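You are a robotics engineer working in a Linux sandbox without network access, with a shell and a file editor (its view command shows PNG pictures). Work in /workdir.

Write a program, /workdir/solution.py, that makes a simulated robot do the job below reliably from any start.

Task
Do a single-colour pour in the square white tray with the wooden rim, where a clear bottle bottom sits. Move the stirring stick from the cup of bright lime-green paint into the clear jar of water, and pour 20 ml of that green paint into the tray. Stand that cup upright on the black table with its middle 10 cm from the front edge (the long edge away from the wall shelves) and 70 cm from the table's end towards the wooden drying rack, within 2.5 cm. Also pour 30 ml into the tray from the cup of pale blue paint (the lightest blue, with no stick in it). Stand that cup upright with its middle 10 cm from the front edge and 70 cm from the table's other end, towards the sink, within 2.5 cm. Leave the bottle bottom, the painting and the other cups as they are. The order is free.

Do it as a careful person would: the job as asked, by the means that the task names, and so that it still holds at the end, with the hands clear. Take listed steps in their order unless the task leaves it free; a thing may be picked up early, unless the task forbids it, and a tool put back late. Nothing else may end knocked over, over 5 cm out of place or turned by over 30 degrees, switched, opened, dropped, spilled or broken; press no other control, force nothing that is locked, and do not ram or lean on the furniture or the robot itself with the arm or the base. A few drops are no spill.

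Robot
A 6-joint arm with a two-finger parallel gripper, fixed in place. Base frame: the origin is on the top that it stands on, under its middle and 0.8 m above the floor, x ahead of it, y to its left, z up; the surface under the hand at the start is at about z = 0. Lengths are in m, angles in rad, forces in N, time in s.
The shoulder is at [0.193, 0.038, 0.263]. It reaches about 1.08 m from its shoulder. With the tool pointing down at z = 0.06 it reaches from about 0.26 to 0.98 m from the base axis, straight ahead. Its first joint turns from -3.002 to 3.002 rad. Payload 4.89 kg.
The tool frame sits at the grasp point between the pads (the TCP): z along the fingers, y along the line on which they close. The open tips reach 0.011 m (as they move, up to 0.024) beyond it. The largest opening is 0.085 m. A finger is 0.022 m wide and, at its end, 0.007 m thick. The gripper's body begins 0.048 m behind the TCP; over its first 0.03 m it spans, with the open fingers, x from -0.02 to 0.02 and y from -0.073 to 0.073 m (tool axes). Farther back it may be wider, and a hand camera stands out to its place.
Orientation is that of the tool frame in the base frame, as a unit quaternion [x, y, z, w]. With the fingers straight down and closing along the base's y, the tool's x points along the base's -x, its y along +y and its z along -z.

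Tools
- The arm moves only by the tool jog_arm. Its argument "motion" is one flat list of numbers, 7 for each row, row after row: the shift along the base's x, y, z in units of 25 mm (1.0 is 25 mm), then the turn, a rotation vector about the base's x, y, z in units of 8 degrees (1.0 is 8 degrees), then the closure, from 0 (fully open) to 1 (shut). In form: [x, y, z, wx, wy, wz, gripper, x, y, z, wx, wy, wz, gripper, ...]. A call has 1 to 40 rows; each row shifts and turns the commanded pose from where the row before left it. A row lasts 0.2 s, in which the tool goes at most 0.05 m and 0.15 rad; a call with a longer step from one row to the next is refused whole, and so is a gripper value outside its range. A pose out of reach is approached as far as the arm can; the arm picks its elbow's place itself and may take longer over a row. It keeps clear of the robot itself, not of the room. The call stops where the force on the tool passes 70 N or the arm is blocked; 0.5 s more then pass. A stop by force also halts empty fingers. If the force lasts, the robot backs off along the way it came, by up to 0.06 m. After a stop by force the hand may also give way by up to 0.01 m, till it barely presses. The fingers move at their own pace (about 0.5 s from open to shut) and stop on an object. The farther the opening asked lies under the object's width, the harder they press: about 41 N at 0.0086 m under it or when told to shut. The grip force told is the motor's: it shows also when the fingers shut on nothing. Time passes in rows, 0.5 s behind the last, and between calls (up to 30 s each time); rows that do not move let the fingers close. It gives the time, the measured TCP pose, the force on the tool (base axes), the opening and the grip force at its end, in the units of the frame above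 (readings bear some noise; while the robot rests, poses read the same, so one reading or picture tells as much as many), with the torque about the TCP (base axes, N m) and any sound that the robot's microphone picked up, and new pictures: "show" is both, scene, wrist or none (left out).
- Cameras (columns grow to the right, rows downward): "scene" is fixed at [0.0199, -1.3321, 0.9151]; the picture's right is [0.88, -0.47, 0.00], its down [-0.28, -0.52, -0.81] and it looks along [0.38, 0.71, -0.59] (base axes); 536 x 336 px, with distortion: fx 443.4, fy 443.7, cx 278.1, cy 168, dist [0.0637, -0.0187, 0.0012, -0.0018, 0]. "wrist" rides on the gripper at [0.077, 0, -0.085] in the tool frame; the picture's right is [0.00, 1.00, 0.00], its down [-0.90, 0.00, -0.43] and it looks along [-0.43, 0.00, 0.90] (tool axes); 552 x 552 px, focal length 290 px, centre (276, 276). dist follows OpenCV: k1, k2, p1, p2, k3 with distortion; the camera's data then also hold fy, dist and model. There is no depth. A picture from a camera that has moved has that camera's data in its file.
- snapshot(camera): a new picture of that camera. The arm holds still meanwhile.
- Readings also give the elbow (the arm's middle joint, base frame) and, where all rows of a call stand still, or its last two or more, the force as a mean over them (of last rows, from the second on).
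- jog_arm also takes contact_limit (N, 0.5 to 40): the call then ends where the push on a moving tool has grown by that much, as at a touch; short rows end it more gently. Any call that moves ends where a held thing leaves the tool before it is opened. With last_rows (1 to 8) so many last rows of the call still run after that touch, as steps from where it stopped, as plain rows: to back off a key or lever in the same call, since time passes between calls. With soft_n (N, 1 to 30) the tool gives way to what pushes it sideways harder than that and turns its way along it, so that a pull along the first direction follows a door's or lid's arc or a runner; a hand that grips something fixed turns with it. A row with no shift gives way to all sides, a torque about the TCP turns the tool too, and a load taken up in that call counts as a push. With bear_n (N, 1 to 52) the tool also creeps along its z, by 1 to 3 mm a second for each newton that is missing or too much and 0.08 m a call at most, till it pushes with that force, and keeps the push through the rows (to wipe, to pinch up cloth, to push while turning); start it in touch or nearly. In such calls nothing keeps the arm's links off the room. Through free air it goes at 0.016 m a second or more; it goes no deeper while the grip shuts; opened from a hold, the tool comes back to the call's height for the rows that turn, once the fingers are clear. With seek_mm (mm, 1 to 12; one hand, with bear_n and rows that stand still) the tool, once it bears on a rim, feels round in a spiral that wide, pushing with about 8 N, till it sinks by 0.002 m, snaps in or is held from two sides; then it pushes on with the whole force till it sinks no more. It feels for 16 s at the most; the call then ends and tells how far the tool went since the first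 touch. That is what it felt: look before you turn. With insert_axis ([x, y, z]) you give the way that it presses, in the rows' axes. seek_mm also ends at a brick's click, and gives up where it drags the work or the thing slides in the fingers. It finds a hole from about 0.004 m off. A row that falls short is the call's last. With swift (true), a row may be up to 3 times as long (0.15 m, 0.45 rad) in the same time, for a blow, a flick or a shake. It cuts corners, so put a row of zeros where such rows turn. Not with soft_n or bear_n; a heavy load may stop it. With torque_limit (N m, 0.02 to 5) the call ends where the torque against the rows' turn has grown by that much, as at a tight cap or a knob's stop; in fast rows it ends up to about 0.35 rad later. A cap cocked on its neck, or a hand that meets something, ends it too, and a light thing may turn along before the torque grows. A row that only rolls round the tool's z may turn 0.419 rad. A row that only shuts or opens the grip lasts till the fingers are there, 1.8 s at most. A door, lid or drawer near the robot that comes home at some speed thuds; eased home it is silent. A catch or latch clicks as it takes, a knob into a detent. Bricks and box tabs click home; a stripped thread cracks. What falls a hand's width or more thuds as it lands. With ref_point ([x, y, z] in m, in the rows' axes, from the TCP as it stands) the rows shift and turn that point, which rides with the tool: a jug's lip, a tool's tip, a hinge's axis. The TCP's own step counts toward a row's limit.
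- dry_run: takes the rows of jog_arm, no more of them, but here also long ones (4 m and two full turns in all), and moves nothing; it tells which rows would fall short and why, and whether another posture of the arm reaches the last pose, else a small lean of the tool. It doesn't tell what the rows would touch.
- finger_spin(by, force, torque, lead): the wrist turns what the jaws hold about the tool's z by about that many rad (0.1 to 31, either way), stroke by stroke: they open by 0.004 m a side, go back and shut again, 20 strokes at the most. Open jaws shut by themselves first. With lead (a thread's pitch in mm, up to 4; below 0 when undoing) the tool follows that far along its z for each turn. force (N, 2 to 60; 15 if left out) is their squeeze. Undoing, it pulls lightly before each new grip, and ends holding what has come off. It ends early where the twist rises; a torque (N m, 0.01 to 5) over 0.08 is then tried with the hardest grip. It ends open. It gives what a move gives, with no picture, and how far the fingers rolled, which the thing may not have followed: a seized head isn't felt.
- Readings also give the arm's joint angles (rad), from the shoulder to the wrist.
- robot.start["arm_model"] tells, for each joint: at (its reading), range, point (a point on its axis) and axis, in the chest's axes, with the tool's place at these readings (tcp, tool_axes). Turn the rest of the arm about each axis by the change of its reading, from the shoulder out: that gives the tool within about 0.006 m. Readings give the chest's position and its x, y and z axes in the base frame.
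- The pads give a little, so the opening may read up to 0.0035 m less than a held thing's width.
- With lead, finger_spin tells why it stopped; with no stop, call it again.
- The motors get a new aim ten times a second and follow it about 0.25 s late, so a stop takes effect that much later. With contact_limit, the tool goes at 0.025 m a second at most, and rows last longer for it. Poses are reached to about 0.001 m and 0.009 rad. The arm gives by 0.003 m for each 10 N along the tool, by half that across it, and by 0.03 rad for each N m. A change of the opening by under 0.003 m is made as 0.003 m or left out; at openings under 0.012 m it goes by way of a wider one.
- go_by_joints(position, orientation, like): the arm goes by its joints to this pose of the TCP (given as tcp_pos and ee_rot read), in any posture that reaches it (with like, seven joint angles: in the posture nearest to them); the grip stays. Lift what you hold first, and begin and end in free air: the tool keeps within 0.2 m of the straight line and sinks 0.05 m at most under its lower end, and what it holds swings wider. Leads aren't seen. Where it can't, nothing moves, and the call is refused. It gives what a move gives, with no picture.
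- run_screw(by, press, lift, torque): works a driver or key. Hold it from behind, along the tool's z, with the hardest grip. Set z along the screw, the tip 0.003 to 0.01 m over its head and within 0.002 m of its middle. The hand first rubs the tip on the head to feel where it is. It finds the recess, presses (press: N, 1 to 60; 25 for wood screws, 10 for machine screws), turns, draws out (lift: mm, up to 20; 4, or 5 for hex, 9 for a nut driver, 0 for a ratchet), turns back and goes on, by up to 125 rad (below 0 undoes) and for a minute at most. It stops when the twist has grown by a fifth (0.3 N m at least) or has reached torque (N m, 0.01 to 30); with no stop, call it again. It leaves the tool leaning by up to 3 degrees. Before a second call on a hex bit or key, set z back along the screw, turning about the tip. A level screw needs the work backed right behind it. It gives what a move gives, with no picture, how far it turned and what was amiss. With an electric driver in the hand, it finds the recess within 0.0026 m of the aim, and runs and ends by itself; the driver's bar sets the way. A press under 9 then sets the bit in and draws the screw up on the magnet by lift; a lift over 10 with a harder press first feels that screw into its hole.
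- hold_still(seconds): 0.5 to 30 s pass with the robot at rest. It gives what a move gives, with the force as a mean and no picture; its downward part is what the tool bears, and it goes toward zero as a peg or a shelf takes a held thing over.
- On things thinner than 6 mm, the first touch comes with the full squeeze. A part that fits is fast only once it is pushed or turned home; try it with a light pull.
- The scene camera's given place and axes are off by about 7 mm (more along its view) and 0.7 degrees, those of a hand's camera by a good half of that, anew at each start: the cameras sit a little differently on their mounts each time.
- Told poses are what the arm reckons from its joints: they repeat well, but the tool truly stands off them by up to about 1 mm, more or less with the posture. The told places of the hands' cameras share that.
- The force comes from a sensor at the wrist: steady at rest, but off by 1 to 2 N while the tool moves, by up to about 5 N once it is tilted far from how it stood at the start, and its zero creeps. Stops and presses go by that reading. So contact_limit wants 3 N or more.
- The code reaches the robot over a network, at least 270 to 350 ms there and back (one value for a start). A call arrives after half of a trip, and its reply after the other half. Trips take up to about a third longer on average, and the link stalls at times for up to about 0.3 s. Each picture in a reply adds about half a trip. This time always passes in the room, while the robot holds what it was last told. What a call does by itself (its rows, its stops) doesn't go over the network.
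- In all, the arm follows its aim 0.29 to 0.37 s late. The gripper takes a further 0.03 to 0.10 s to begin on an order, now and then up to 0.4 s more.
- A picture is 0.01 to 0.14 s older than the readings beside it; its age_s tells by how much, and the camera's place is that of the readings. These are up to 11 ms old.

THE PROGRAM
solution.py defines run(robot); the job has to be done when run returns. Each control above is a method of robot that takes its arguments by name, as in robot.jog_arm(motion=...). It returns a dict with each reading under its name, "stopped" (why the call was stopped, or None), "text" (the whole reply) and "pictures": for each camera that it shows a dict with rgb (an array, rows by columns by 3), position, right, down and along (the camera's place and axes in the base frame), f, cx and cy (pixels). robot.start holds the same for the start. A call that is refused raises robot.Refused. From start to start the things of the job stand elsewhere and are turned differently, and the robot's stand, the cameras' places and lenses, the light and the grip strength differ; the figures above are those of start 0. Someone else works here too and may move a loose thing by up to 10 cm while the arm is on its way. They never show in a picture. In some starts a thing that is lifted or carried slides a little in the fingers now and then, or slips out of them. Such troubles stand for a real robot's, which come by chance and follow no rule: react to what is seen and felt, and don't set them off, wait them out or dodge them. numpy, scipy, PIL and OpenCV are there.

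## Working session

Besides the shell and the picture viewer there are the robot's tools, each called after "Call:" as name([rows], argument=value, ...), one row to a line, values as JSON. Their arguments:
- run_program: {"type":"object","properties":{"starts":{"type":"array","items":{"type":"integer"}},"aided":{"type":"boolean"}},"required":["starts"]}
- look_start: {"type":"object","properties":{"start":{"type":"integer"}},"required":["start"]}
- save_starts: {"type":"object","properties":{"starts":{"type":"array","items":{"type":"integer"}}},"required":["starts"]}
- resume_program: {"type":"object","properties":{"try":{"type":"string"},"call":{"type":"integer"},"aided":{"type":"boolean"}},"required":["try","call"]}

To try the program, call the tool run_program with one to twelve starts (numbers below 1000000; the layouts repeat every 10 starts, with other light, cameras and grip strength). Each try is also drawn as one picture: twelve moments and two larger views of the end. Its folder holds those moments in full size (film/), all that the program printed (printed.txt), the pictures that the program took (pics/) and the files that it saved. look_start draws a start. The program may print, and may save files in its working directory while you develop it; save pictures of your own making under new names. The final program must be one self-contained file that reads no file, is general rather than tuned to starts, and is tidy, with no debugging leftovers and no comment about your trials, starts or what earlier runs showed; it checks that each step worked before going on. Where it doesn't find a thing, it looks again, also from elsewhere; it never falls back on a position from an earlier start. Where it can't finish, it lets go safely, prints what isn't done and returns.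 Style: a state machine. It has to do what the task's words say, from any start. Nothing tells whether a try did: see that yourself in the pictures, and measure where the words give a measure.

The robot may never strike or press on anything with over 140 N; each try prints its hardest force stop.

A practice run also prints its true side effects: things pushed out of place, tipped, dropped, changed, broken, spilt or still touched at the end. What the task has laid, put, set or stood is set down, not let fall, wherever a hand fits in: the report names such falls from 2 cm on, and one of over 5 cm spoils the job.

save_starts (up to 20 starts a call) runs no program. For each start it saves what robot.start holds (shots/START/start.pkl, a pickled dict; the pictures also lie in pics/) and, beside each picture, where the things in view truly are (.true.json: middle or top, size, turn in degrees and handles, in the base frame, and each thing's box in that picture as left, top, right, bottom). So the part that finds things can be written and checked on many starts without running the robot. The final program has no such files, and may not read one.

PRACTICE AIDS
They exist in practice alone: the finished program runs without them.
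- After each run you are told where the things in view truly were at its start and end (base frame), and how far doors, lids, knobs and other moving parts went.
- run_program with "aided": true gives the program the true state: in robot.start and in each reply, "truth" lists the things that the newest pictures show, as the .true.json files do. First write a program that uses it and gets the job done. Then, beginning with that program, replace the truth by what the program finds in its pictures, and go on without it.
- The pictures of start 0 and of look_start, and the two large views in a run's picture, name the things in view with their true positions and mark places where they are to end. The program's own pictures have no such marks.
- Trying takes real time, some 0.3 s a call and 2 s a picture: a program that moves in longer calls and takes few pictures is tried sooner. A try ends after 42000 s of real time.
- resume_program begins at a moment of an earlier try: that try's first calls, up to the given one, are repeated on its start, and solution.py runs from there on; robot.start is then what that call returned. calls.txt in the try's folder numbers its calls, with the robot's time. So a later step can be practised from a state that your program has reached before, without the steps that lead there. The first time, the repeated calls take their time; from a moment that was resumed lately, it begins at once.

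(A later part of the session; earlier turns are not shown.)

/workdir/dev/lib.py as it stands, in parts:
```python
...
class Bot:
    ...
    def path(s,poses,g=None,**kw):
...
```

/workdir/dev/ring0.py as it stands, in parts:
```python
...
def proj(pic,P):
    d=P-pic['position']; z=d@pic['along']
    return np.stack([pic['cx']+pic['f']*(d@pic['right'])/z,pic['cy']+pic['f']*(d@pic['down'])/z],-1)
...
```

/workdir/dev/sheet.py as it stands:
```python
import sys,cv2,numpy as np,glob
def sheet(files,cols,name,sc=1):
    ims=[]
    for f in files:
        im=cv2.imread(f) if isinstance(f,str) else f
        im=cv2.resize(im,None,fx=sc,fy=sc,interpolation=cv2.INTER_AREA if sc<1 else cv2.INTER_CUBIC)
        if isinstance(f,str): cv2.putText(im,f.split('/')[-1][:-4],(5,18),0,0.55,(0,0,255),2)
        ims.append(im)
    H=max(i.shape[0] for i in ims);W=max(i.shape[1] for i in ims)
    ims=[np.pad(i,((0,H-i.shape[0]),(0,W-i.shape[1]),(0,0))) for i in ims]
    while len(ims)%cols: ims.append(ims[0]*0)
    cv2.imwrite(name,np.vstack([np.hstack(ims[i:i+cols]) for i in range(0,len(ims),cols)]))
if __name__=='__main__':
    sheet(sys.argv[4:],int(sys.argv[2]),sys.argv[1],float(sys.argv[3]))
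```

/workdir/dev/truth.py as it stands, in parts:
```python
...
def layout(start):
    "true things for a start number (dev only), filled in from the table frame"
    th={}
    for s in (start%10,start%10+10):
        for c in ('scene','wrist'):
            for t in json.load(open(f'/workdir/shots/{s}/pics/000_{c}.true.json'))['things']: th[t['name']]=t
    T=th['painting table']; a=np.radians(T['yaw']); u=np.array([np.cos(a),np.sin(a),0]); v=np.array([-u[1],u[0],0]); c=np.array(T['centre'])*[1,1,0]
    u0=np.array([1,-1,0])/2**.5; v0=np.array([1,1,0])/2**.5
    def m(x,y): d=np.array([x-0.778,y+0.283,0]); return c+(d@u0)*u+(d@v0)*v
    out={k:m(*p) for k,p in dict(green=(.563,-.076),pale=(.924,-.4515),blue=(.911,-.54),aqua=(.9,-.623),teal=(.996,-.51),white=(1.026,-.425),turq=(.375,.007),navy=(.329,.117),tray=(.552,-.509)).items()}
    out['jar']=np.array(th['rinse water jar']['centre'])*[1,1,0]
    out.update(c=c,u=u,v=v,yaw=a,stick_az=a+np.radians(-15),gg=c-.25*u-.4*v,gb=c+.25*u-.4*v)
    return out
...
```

Call:
run_program(starts=[2,3,4,5,6,7,8,11,19], aided=true)

```text
start 2: the program ran to its end; ended at 63 s after 28 calls; force stops 0; side effects: none; picture: runs/009_start2/film.png
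truly, at the start (base frame, m): green stirring stick middle [0.569, -0.086, 0.053], turned -60.0 degrees; rinse water jar middle [0.47, -0.32, 0.05], turned -154.0 degrees; green paint cup middle [0.563, -0.076, 0.04], turned -45.0 degrees; lipped pouring panel middle [0.552, -0.509, 0.011], turned -45.0 degrees; painting table middle [0.778, -0.283, -0.4], turned -45.0 degrees; pale blue paint cup middle [0.924, -0.451, 0.04], turned -45.0 degrees; turquoise stirring stick middle [0.381, 0.017, 0.053], turned 58.0 degrees
truly, at the end (base frame, m): green stirring stick middle [0.569, -0.086, 0.053], turned -60.0 degrees; rinse water jar middle [0.47, -0.32, 0.05], turned -154.0 degrees; green paint cup middle [0.563, -0.076, 0.04], turned -45.0 degrees; lipped pouring panel middle [0.552, -0.509, 0.011], turned -45.0 degrees; painting table middle [0.778, -0.283, -0.4], turned -45.0 degrees; pale blue paint cup middle [0.924, -0.451, 0.04], turned -45.0 degrees; blue stirring stick middle [0.928, -0.533, 0.056], turned 10.0 degrees; blue paint cup middle [0.911, -0.54, 0.04], turned -45.0 degrees; painting spatula middle [0.82, -0.493, 0.01], turned -124.0 degrees; aqua paint cup middle [0.9, -0.623, 0.04], turned -45.0 degrees; aqua stirring stick middle [0.905, -0.634, 0.053], turned -62.0 degrees; teal paint cup middle [0.996, -0.51, 0.04], turned -45.0 degrees; teal stirring stick middle [1.006, -0.517, 0.053], turned -32.0 degrees; white stirring stick middle [1.02, -0.434, 0.057], turned -120.0 degrees; white paint cup middle [1.031, -0.418, 0.04], turned -45.0 degrees; wet painting middle [0.747, -0.242, 0.015], turned -43.0 degrees
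cannot pale True
cannot pale True
62.0

start 3: the program ran to its end; ended at 58 s after 28 calls; force stops 0; side effects: none; picture: runs/009_start3/film.png
truly, at the start (base frame, m): green stirring stick middle [0.569, -0.086, 0.053], turned -60.0 degrees; rinse water jar middle [0.448, -0.213, 0.05], turned -17.0 degrees; green paint cup middle [0.563, -0.076, 0.04], turned -45.0 degrees; lipped pouring panel middle [0.552, -0.509, 0.011], turned -45.0 degrees; painting table middle [0.778, -0.283, -0.4], turned -45.0 degrees; pale blue paint cup middle [0.924, -0.451, 0.04], turned -45.0 degrees; painted bottle bottom middle [0.662, 0.003, 0.023], turned -28.0 degrees; turquoise stirring stick middle [0.381, 0.017, 0.053], turned 58.0 degrees; turquoise paint cup middle [0.375, 0.007, 0.04], turned -45.0 degrees; wet painting middle [0.747, -0.242, 0.015], turned -43.0 degrees
truly, at the end (base frame, m): rinse water jar middle [0.448, -0.213, 0.05], turned -17.0 degrees; lipped pouring panel middle [0.552, -0.509, 0.011], turned -45.0 degrees; painting table middle [0.778, -0.283, -0.4], turned -45.0 degrees; pale blue paint cup middle [0.924, -0.451, 0.04], turned -45.0 degrees; blue stirring stick middle [0.928, -0.533, 0.056], turned 10.0 degrees; blue paint cup middle [0.911, -0.54, 0.04], turned -45.0 degrees; painting spatula middle [0.82, -0.493, 0.01], turned -124.0 degrees; aqua paint cup middle [0.9, -0.623, 0.04], turned -45.0 degrees; aqua stirring stick middle [0.905, -0.634, 0.053], turned -62.0 degrees; teal paint cup middle [0.996, -0.51, 0.04], turned -45.0 degrees; teal stirring stick middle [1.006, -0.517, 0.053], turned -32.0 degrees; white stirring stick middle [1.02, -0.434, 0.057], turned -120.0 degrees; white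 paint cup middle [1.031, -0.418, 0.04], turned -45.0 degrees; wet painting middle [0.747, -0.242, 0.015], turned -43.0 degrees; spare bottle bottom middle [0.551, -0.508, 0.029], turned -45.0 degrees; plastic paint spreader middle [1.132, -0.678, 0.005], turned 25.0 degrees
cannot pale True
cannot pale True
57.0

start 4: the program ran to its end; ended at 61 s after 28 calls; force stops 0; side effects: none; picture: runs/009_start4/film.png
truly, at the start (base frame, m): green stirring stick middle [0.534, -0.121, 0.053], turned -60.0 degrees; rinse water jar middle [0.404, -0.234, 0.05], turned -74.0 degrees; green paint cup middle [0.528, -0.111, 0.04], turned -45.0 degrees; lipped pouring panel middle [0.516, -0.544, 0.011], turned -45.0 degrees; painting table middle [0.742, -0.318, -0.4], turned -45.0 degrees; pale blue paint cup middle [0.889, -0.487, 0.04], turned -45.0 degrees; spare bottle bottom middle [0.515, -0.543, 0.029], turned -45.0 degrees; wet painting middle [0.712, -0.278, 0.015], turned -43.0 degrees; turquoise stirring stick middle [0.346, -0.019, 0.053], turned 58.0 degrees; turquoise paint cup middle [0.339, -0.028, 0.04], turned -45.0 degrees; painted bottle bottom middle [0.627, -0.032, 0.023], turned -28.0 degrees
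truly, at the end (base frame, m): rinse water jar middle [0.404, -0.234, 0.05], turned -74.0 degrees; green paint cup middle [0.528, -0.111, 0.04], turned -45.0 degrees; lipped pouring panel middle [0.516, -0.544, 0.011], turned -45.0 degrees; painting table middle [0.742, -0.318, -0.4], turned -45.0 degrees; pale blue paint cup middle [0.889, -0.487, 0.04], turned -45.0 degrees; blue stirring stick middle [0.892, -0.568, 0.056], turned 10.0 degrees; blue paint cup middle [0.876, -0.575, 0.04], turned -45.0 degrees; teal stirring stick middle [0.97, -0.553, 0.053], turned -32.0 degrees; teal paint cup middle [0.961, -0.546, 0.04], turned -45.0 degrees; white stirring stick middle [0.984, -0.47, 0.057], turned -120.0 degrees; painting spatula middle [0.784, -0.528, 0.01], turned -124.0 degrees; aqua stirring stick middle [0.869, -0.669, 0.053], turned -62.0 degrees; aqua paint cup middle [0.864, -0.659, 0.04], turned -45.0 degrees; white paint cup middle [0.995, -0.454, 0.04], turned -45.0 degrees; wet painting middle [0.712, -0.278, 0.015], turned -43.0 degrees; spare bottle bottom middle [0.515, -0.543, 0.029], turned -45.0 degrees
60.2

start 5: the program ran to its end; ended at 64 s after 28 calls; force stops 0; side effects: none; picture: runs/009_start5/film.png
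truly, at the start (base frame, m): green stirring stick middle [0.569, -0.086, 0.053], turned -60.0 degrees; rinse water jar middle [0.462, -0.184, 0.05], turned 110.0 degrees; green paint cup middle [0.563, -0.076, 0.04], turned -45.0 degrees; lipped pouring panel middle [0.552, -0.509, 0.011], turned -45.0 degrees; painting table middle [0.778, -0.283, -0.4], turned -45.0 degrees; pale blue paint cup middle [0.924, -0.452, 0.04], turned -45.0 degrees
truly, at the end (base frame, m): green stirring stick middle [0.569, -0.086, 0.053], turned -60.0 degrees; rinse water jar middle [0.462, -0.184, 0.05], turned 110.0 degrees; green paint cup middle [0.563, -0.076, 0.04], turned -45.0 degrees; lipped pouring panel middle [0.552, -0.509, 0.011], turned -45.0 degrees; painting table middle [0.778, -0.283, -0.4], turned -45.0 degrees; pale blue paint cup middle [0.924, -0.452, 0.04], turned -45.0 degrees; blue stirring stick middle [0.928, -0.533, 0.056], turned 10.0 degrees; blue paint cup middle [0.911, -0.54, 0.04], turned -45.0 degrees; painting spatula middle [0.82, -0.493, 0.01], turned -124.0 degrees; aqua paint cup middle [0.9, -0.624, 0.04], turned -45.0 degrees; aqua stirring stick middle [0.905, -0.634, 0.053], turned -62.0 degrees; teal paint cup middle [0.996, -0.511, 0.04], turned -45.0 degrees; teal stirring stick middle [1.006, -0.518, 0.053], turned -32.0 degrees; white stirring stick middle [1.02, -0.434, 0.057], turned -120.0 degrees; white paint cup middle [1.031, -0.418, 0.04], turned -45.0 degrees; wet painting middle [0.747, -0.242, 0.015], turned -43.0 degrees
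cannot pale True
cannot pale True
63.6

start 6: the program ran to its end; ended at 58 s after 28 calls; force stops 0; side effects: none; picture: runs/009_start6/film.png
truly, at the start (base frame, m): green stirring stick middle [0.569, -0.086, 0.053], turned -60.0 degrees; rinse water jar middle [0.4, -0.159, 0.05], turned -66.0 degrees; green paint cup middle [0.563, -0.076, 0.04], turned -45.0 degrees; lipped pouring panel middle [0.552, -0.509, 0.011], turned -45.0 degrees; painting table middle [0.778, -0.283, -0.4], turned -45.0 degrees; pale blue paint cup middle [0.924, -0.451, 0.04], turned -45.0 degrees; turquoise stirring stick middle [0.381, 0.017, 0.053], turned 58.0 degrees; turquoise paint cup middle [0.375, 0.007, 0.04], turned -45.0 degrees; painted bottle bottom middle [0.662, 0.003, 0.023], turned -28.0 degrees; wet painting middle [0.747, -0.242, 0.015], turned -43.0 degrees
truly, at the end (base frame, m): rinse water jar middle [0.4, -0.159, 0.05], turned -66.0 degrees; green paint cup middle [0.563, -0.076, 0.04], turned -45.0 degrees; lipped pouring panel middle [0.552, -0.509, 0.011], turned -45.0 degrees; painting table middle [0.778, -0.283, -0.4], turned -45.0 degrees; pale blue paint cup middle [0.924, -0.451, 0.04], turned -45.0 degrees; blue stirring stick middle [0.928, -0.533, 0.056], turned 10.0 degrees; blue paint cup middle [0.911, -0.54, 0.04], turned -45.0 degrees; painting spatula middle [0.82, -0.493, 0.01], turned -124.0 degrees; aqua paint cup middle [0.9, -0.623, 0.04], turned -45.0 degrees; aqua stirring stick middle [0.905, -0.634, 0.053], turned -62.0 degrees; teal paint cup middle [0.996, -0.51, 0.04], turned -45.0 degrees; teal stirring stick middle [1.006, -0.517, 0.053], turned -32.0 degrees; white stirring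 stick middle [1.02, -0.434, 0.057], turned -120.0 degrees; white paint cup middle [1.031, -0.418, 0.04], turned -45.0 degrees; wet painting middle [0.747, -0.242, 0.015], turned -43.0 degrees; spare bottle bottom middle [0.551, -0.508, 0.029], turned -45.0 degrees
cannot pale True
cannot pale True
57.7

start 7: the program ran to its end; ended at 59 s after 28 calls; force stops 0; side effects: none; picture: runs/009_start7/film.png
truly, at the start (base frame, m): green stirring stick middle [0.569, -0.086, 0.053], turned -60.0 degrees; rinse water jar middle [0.403, -0.171, 0.05], turned -50.0 degrees; green paint cup middle [0.563, -0.076, 0.04], turned -45.0 degrees; lipped pouring panel middle [0.552, -0.509, 0.011], turned -45.0 degrees; painting table middle [0.778, -0.283, -0.4], turned -45.0 degrees; pale blue paint cup middle [0.924, -0.451, 0.04], turned -45.0 degrees; turquoise stirring stick middle [0.381, 0.017, 0.053], turned 58.0 degrees; turquoise paint cup middle [0.375, 0.007, 0.04], turned -45.0 degrees; navy stirring stick middle [0.326, 0.128, 0.053], turned 105.0 degrees
truly, at the end (base frame, m): rinse water jar middle [0.403, -0.171, 0.05], turned -50.0 degrees; green paint cup middle [0.563, -0.076, 0.04], turned -45.0 degrees; lipped pouring panel middle [0.552, -0.509, 0.011], turned -45.0 degrees; painting table middle [0.778, -0.283, -0.4], turned -45.0 degrees; pale blue paint cup middle [0.924, -0.451, 0.04], turned -45.0 degrees; blue stirring stick middle [0.928, -0.533, 0.056], turned 10.0 degrees; blue paint cup middle [0.911, -0.54, 0.04], turned -45.0 degrees; painting spatula middle [0.82, -0.493, 0.01], turned -124.0 degrees; aqua paint cup middle [0.9, -0.623, 0.04], turned -45.0 degrees; aqua stirring stick middle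 [0.905, -0.634, 0.053], turned -62.0 degrees; teal paint cup middle [0.996, -0.51, 0.04], turned -45.0 degrees; teal stirring stick middle [1.006, -0.517, 0.053], turned -32.0 degrees; white stirring stick middle [1.02, -0.434, 0.057], turned -120.0 degrees; white paint cup middle [1.031, -0.418, 0.04], turned -45.0 degrees; wet painting middle [0.747, -0.242, 0.015], turned -43.0 degrees; spare bottle bottom middle [0.551, -0.508, 0.029], turned -45.0 degrees
cannot pale True
cannot pale True
58.8

start 8: the program ran to its end; ended at 60 s after 28 calls; force stops 0; side effects: none; picture: runs/009_start8/film.png
truly, at the start (base frame, m): green stirring stick middle [0.569, -0.086, 0.053], turned -60.0 degrees; rinse water jar middle [0.379, -0.203, 0.05], turned 3.0 degrees; green paint cup middle [0.563, -0.076, 0.04], turned -45.0 degrees; lipped pouring panel middle [0.552, -0.509, 0.011], turned -45.0 degrees; painting table middle [0.778, -0.283, -0.4], turned -45.0 degrees; pale blue paint cup middle [0.924, -0.451, 0.04], turned -45.0 degrees
truly, at the end (base frame, m): rinse water jar middle [0.379, -0.203, 0.05], turned 3.0 degrees; green paint cup middle [0.563, -0.076, 0.04], turned -45.0 degrees; lipped pouring panel middle [0.552, -0.509, 0.011], turned -45.0 degrees; painting table middle [0.778, -0.283, -0.4], turned -45.0 degrees; pale blue paint cup middle [0.924, -0.451, 0.04], turned -45.0 degrees; blue stirring stick middle [0.928, -0.533, 0.056], turned 10.0 degrees; blue paint cup middle [0.911, -0.54, 0.04], turned -45.0 degrees; painting spatula middle [0.82, -0.493, 0.01], turned -124.0 degrees; aqua paint cup middle [0.9, -0.623, 0.04], turned -45.0 degrees; aqua stirring stick middle [0.905, -0.634, 0.053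], turned -62.0 degrees; teal paint cup middle [0.996, -0.51, 0.04], turned -45.0 degrees; teal stirring stick middle [1.006, -0.517, 0.053], turned -32.0 degrees; white stirring stick middle [1.02, -0.434, 0.057], turned -120.0 degrees; white paint cup middle [1.031, -0.418, 0.04], turned -45.0 degrees; wet painting middle [0.747, -0.242, 0.015], turned -43.0 degrees; spare bottle bottom middle [0.551, -0.508, 0.029], turned -45.0 degrees
cannot pale True
cannot pale True
59.9

start 11: the program ran to its end; ended at 58 s after 28 calls; force stops 0; side effects: none; picture: runs/009_start11/film.png
truly, at the start (base frame, m): green stirring stick middle [0.569, -0.086, 0.053], turned -60.0 degrees; rinse water jar middle [0.453, -0.34, 0.05], turned 50.0 degrees; green paint cup middle [0.563, -0.076, 0.04], turned -45.0 degrees; lipped pouring panel middle [0.552, -0.509, 0.011], turned -45.0 degrees; painting table middle [0.778, -0.283, -0.4], turned -45.0 degrees; pale blue paint cup middle [0.924, -0.451, 0.04], turned -45.0 degrees; painted bottle bottom middle [0.662, 0.003, 0.023], turned -28.0 degrees; wet painting middle [0.747, -0.242, 0.015], turned -43.0 degrees; turquoise stirring stick middle [0.381, 0.017, 0.053], turned 58.0 degrees; turquoise paint cup middle [0.375, 0.007, 0.04], turned -45.0 degrees
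truly, at the end (base frame, m): green stirring stick middle [0.569, -0.086, 0.053], turned -60.0 degrees; rinse water jar middle [0.453, -0.34, 0.05], turned 50.0 degrees; green paint cup middle [0.563, -0.076, 0.04], turned -45.0 degrees; lipped pouring panel middle [0.552, -0.509, 0.011], turned -45.0 degrees; painting table middle [0.778, -0.283, -0.4], turned -45.0 degrees; pale blue paint cup middle [0.924, -0.451, 0.04], turned -45.0 degrees; blue stirring stick middle [0.928, -0.533, 0.056], turned 10.0 degrees; blue paint cup middle [0.911, -0.54, 0.04], turned -45.0 degrees; painting spatula middle [0.82, -0.493, 0.01], turned -124.0 degrees; aqua paint cup middle [0.9, -0.623, 0.04], turned -45.0 degrees; aqua stirring stick middle [0.905, -0.634, 0.053], turned -62.0 degrees; teal paint cup middle [0.996, -0.51, 0.04], turned -45.0 degrees; teal stirring stick middle [1.006, -0.517, 0.053], turned -32.0 degrees; white stirring stick middle [1.02, -0.434, 0.057], turned -120.0 degrees; white paint cup middle [1.031, -0.418, 0.04], turned -45.0 degrees; wet painting middle [0.747, -0.242, 0.015], turned -43.0 degrees
cannot pale True
cannot pale True
57.5

start 19: the program ran to its end; ended at 65 s after 28 calls; force stops 0; side effects: none; picture: runs/009_start19/film.png
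truly, at the start (base frame, m): green stirring stick middle [0.937, -0.342, 0.053], turned 165.0 degrees; rinse water jar middle [1.001, -0.171, 0.05], turned 104.0 degrees; green paint cup middle [0.948, -0.345, 0.04], turned -180.0 degrees; lipped pouring panel middle [0.65, -0.03, 0.011], turned -180.0 degrees; painting table middle [0.65, -0.35, -0.4], turned -180.0 degrees; pale blue paint cup middle [0.427, -0.334, 0.04], turned -180.0 degrees; spare bottle bottom middle [0.651, -0.03, 0.029], turned -180.0 degrees
truly, at the end (base frame, m): green stirring stick middle [0.937, -0.342, 0.053], turned 165.0 degrees; rinse water jar middle [1.001, -0.171, 0.05], turned 104.0 degrees; green paint cup middle [0.948, -0.345, 0.04], turned -180.0 degrees; lipped pouring panel middle [0.65, -0.03, 0.011], turned -180.0 degrees; painting table middle [0.65, -0.35, -0.4], turned -180.0 degrees; pale blue paint cup middle [0.427, -0.334, 0.04], turned -180.0 degrees; blue stirring stick middle [0.367, -0.279, 0.056], turned -125.0 degrees; teal stirring stick middle [0.323, -0.345, 0.053], turned -167.0 degrees; white stirring stick middle [0.372, -0.414, 0.057], turned 105.0 degrees; teal paint cup middle [0.334, -0.343, 0.04], turned 180.0 degrees; blue paint cup middle [0.374, -0.262, 0.04], turned -180.0 degrees; white paint cup middle [0.376, -0.433, 0.04], turned 180.0 degrees; aqua stirring stick middle [0.312, -0.191, 0.053], turned 163.0 degrees; aqua paint cup middle [0.323, -0.195, 0.04], turned 180.0 degrees; painting spatula middle [0.472, -0.231, 0.01], turned 101.0 degrees; plastic paint spreader middle [0.12, -0.32, 0.005], turned -110.0 degrees
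truly, parts that move: torch gas knob turns from 0 (shut) to 90 (open) degrees: 0 at the start, 0 to 0 on the way, 0 at the end; torch igniter slides from 0 (shut) to 5 (open) mm: -0 at the start, -0 to -0 on the way, -0 at the end
64.1
```

```bash
cd /workdir
cat > dev/logsheet.py <<'E'
import sys,pickle,cv2,numpy as np
sys.path.insert(0,'/workdir/dev')
from sheet import sheet
def load(run):
    L=pickle.load(open(f'/workdir/runs/{run}/log.pkl','rb'))
    return L['log'] if isinstance(L,dict) else L
def ls(run,idx,cols,sc,crop=None,out='pics/a.png'):
    ims=[]
    for r in ([run] if isinstance(run,str) else run):
      L=load(r)
      for i in (idx or range(len(L))):
        e=L[i]; im=e['pic']['rgb'][:,:,::-1].copy()
        if crop: im=im[crop[1]:crop[3],crop[0]:crop[2]].copy()
        cv2.putText(im,f"{i} {e['tag']}",(5,22),0,0.8,(0,0,255),2); ims.append(im)
    sheet(ims,cols,out,sc)
E
python3 -c "
import sys;sys.path.insert(0,'dev')
from logsheet import *
ls(['008_start0','008_start9'],[0,1,2,3,4,5,8,11],4,0.7)"
```

```text
(no output)
```

View /workdir/pics/a.png

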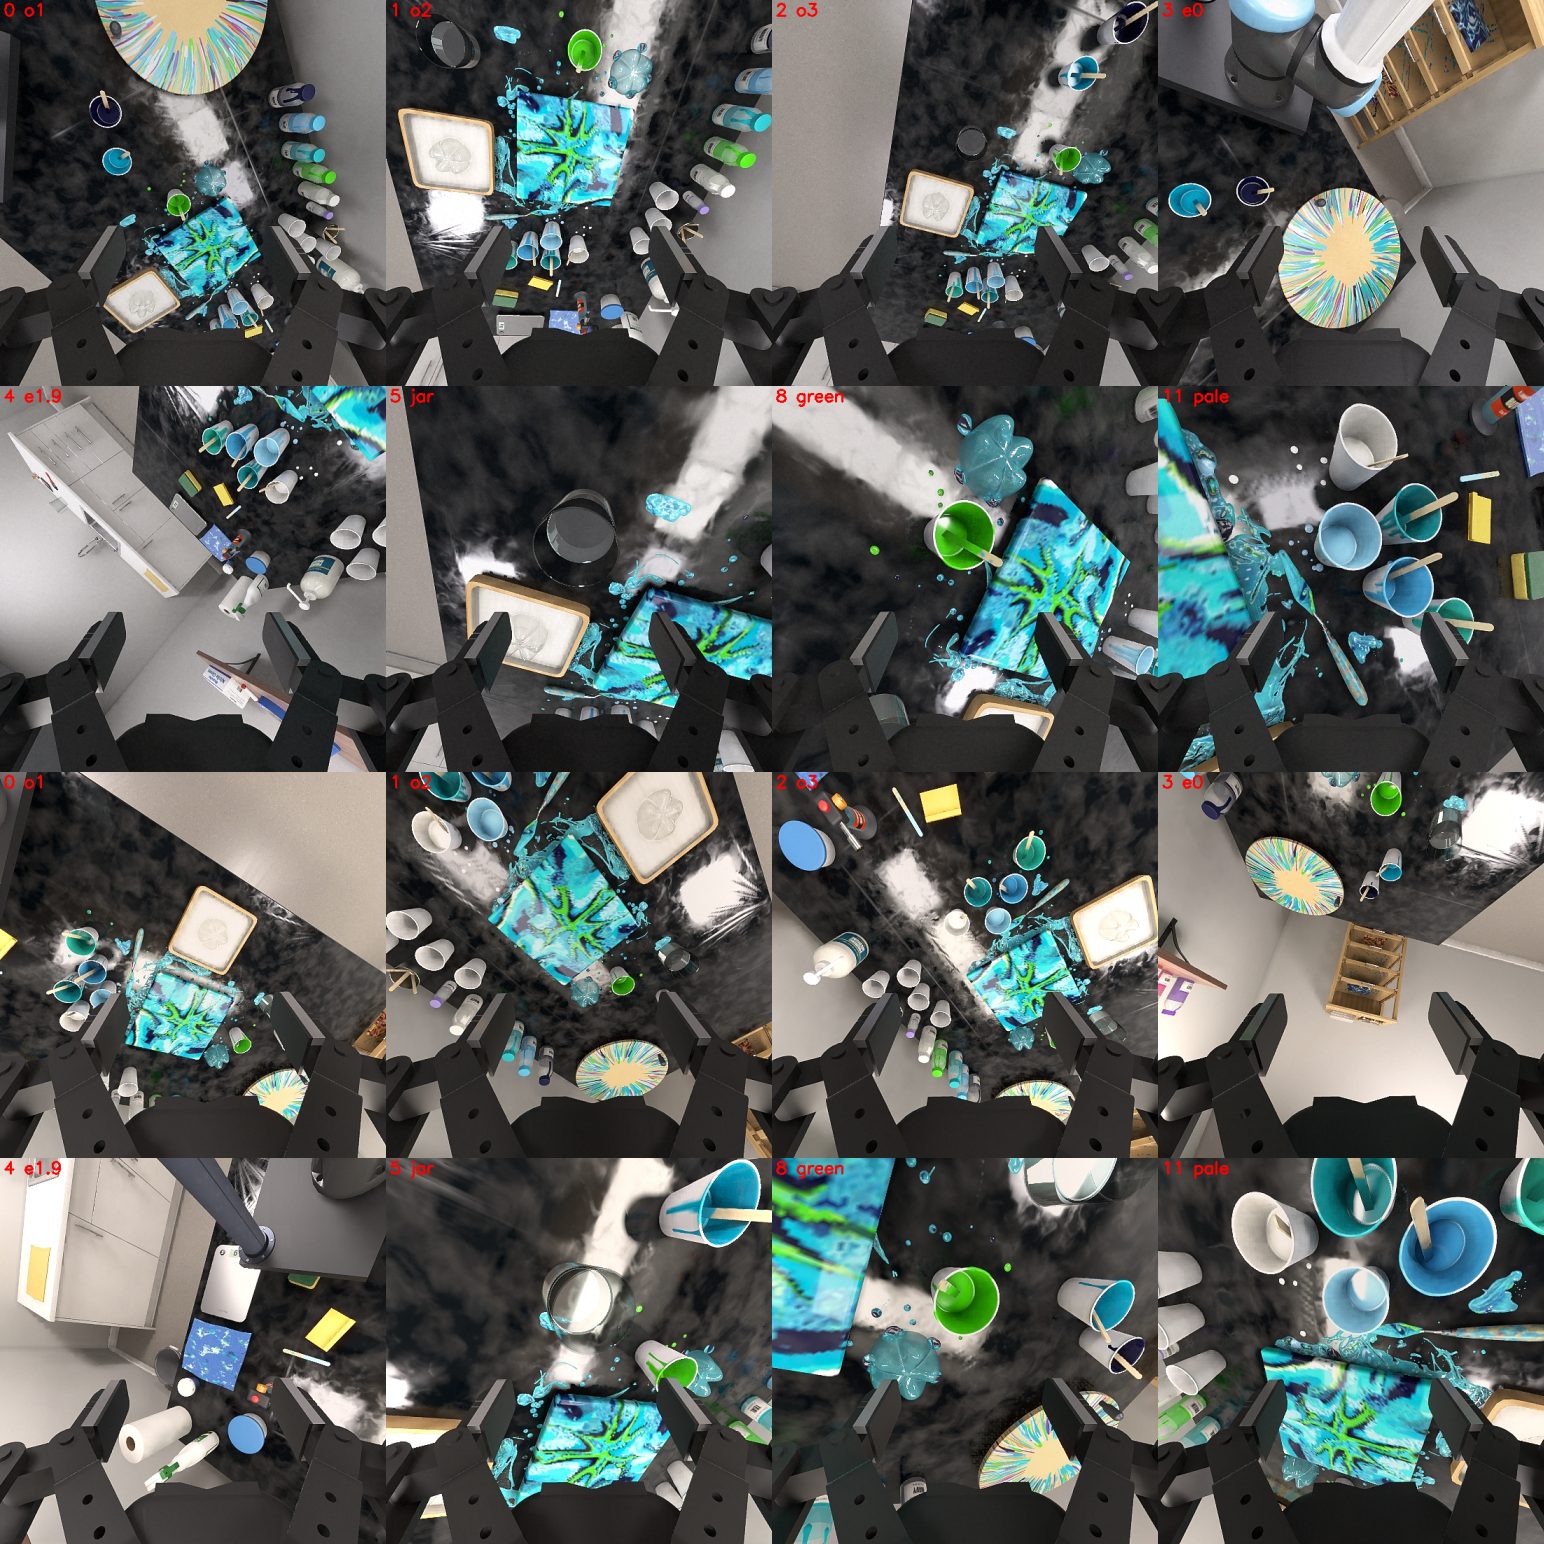

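```bash
cd /workdir; sed -i 's/white=(1.026,-.425)/white=(1.031,-.418)/' dev/truth.py; cat > /tmp/a.py <<'E'
import sys,glob;sys.path.insert(0,'/workdir/dev')
from ring0 import *
from sheet import sheet
ims=[]
for f in ['008_start0','008_start9','009_start2','009_start3','009_start5','009_start7','009_start19']:
    d=pickle.load(open(f'runs/{f}/log.pkl','rb')); c=d['L']['jar']+[0,0,0.05]
    for i in (0,1,2,5,6,7):
        pic=d['log'][i]['pic']; u,v=proj(pic,c); s=290*0.085/((c-pic['position'])@pic['along'])
        M=np.array([[s/100,0,u-s],[0,s/100,v-s]])
        im=cv2.warpAffine(pic['rgb'][:,:,::-1],M,(200,200),flags=cv2.WARP_INVERSE_MAP|cv2.INTER_CUBIC)
        ims.append((255*(im/255)**0.7).astype(np.uint8))
sheet(ims,6,'pics/a.png',1)
E
python3 /tmp/a.py
```

```text
(no output)
```

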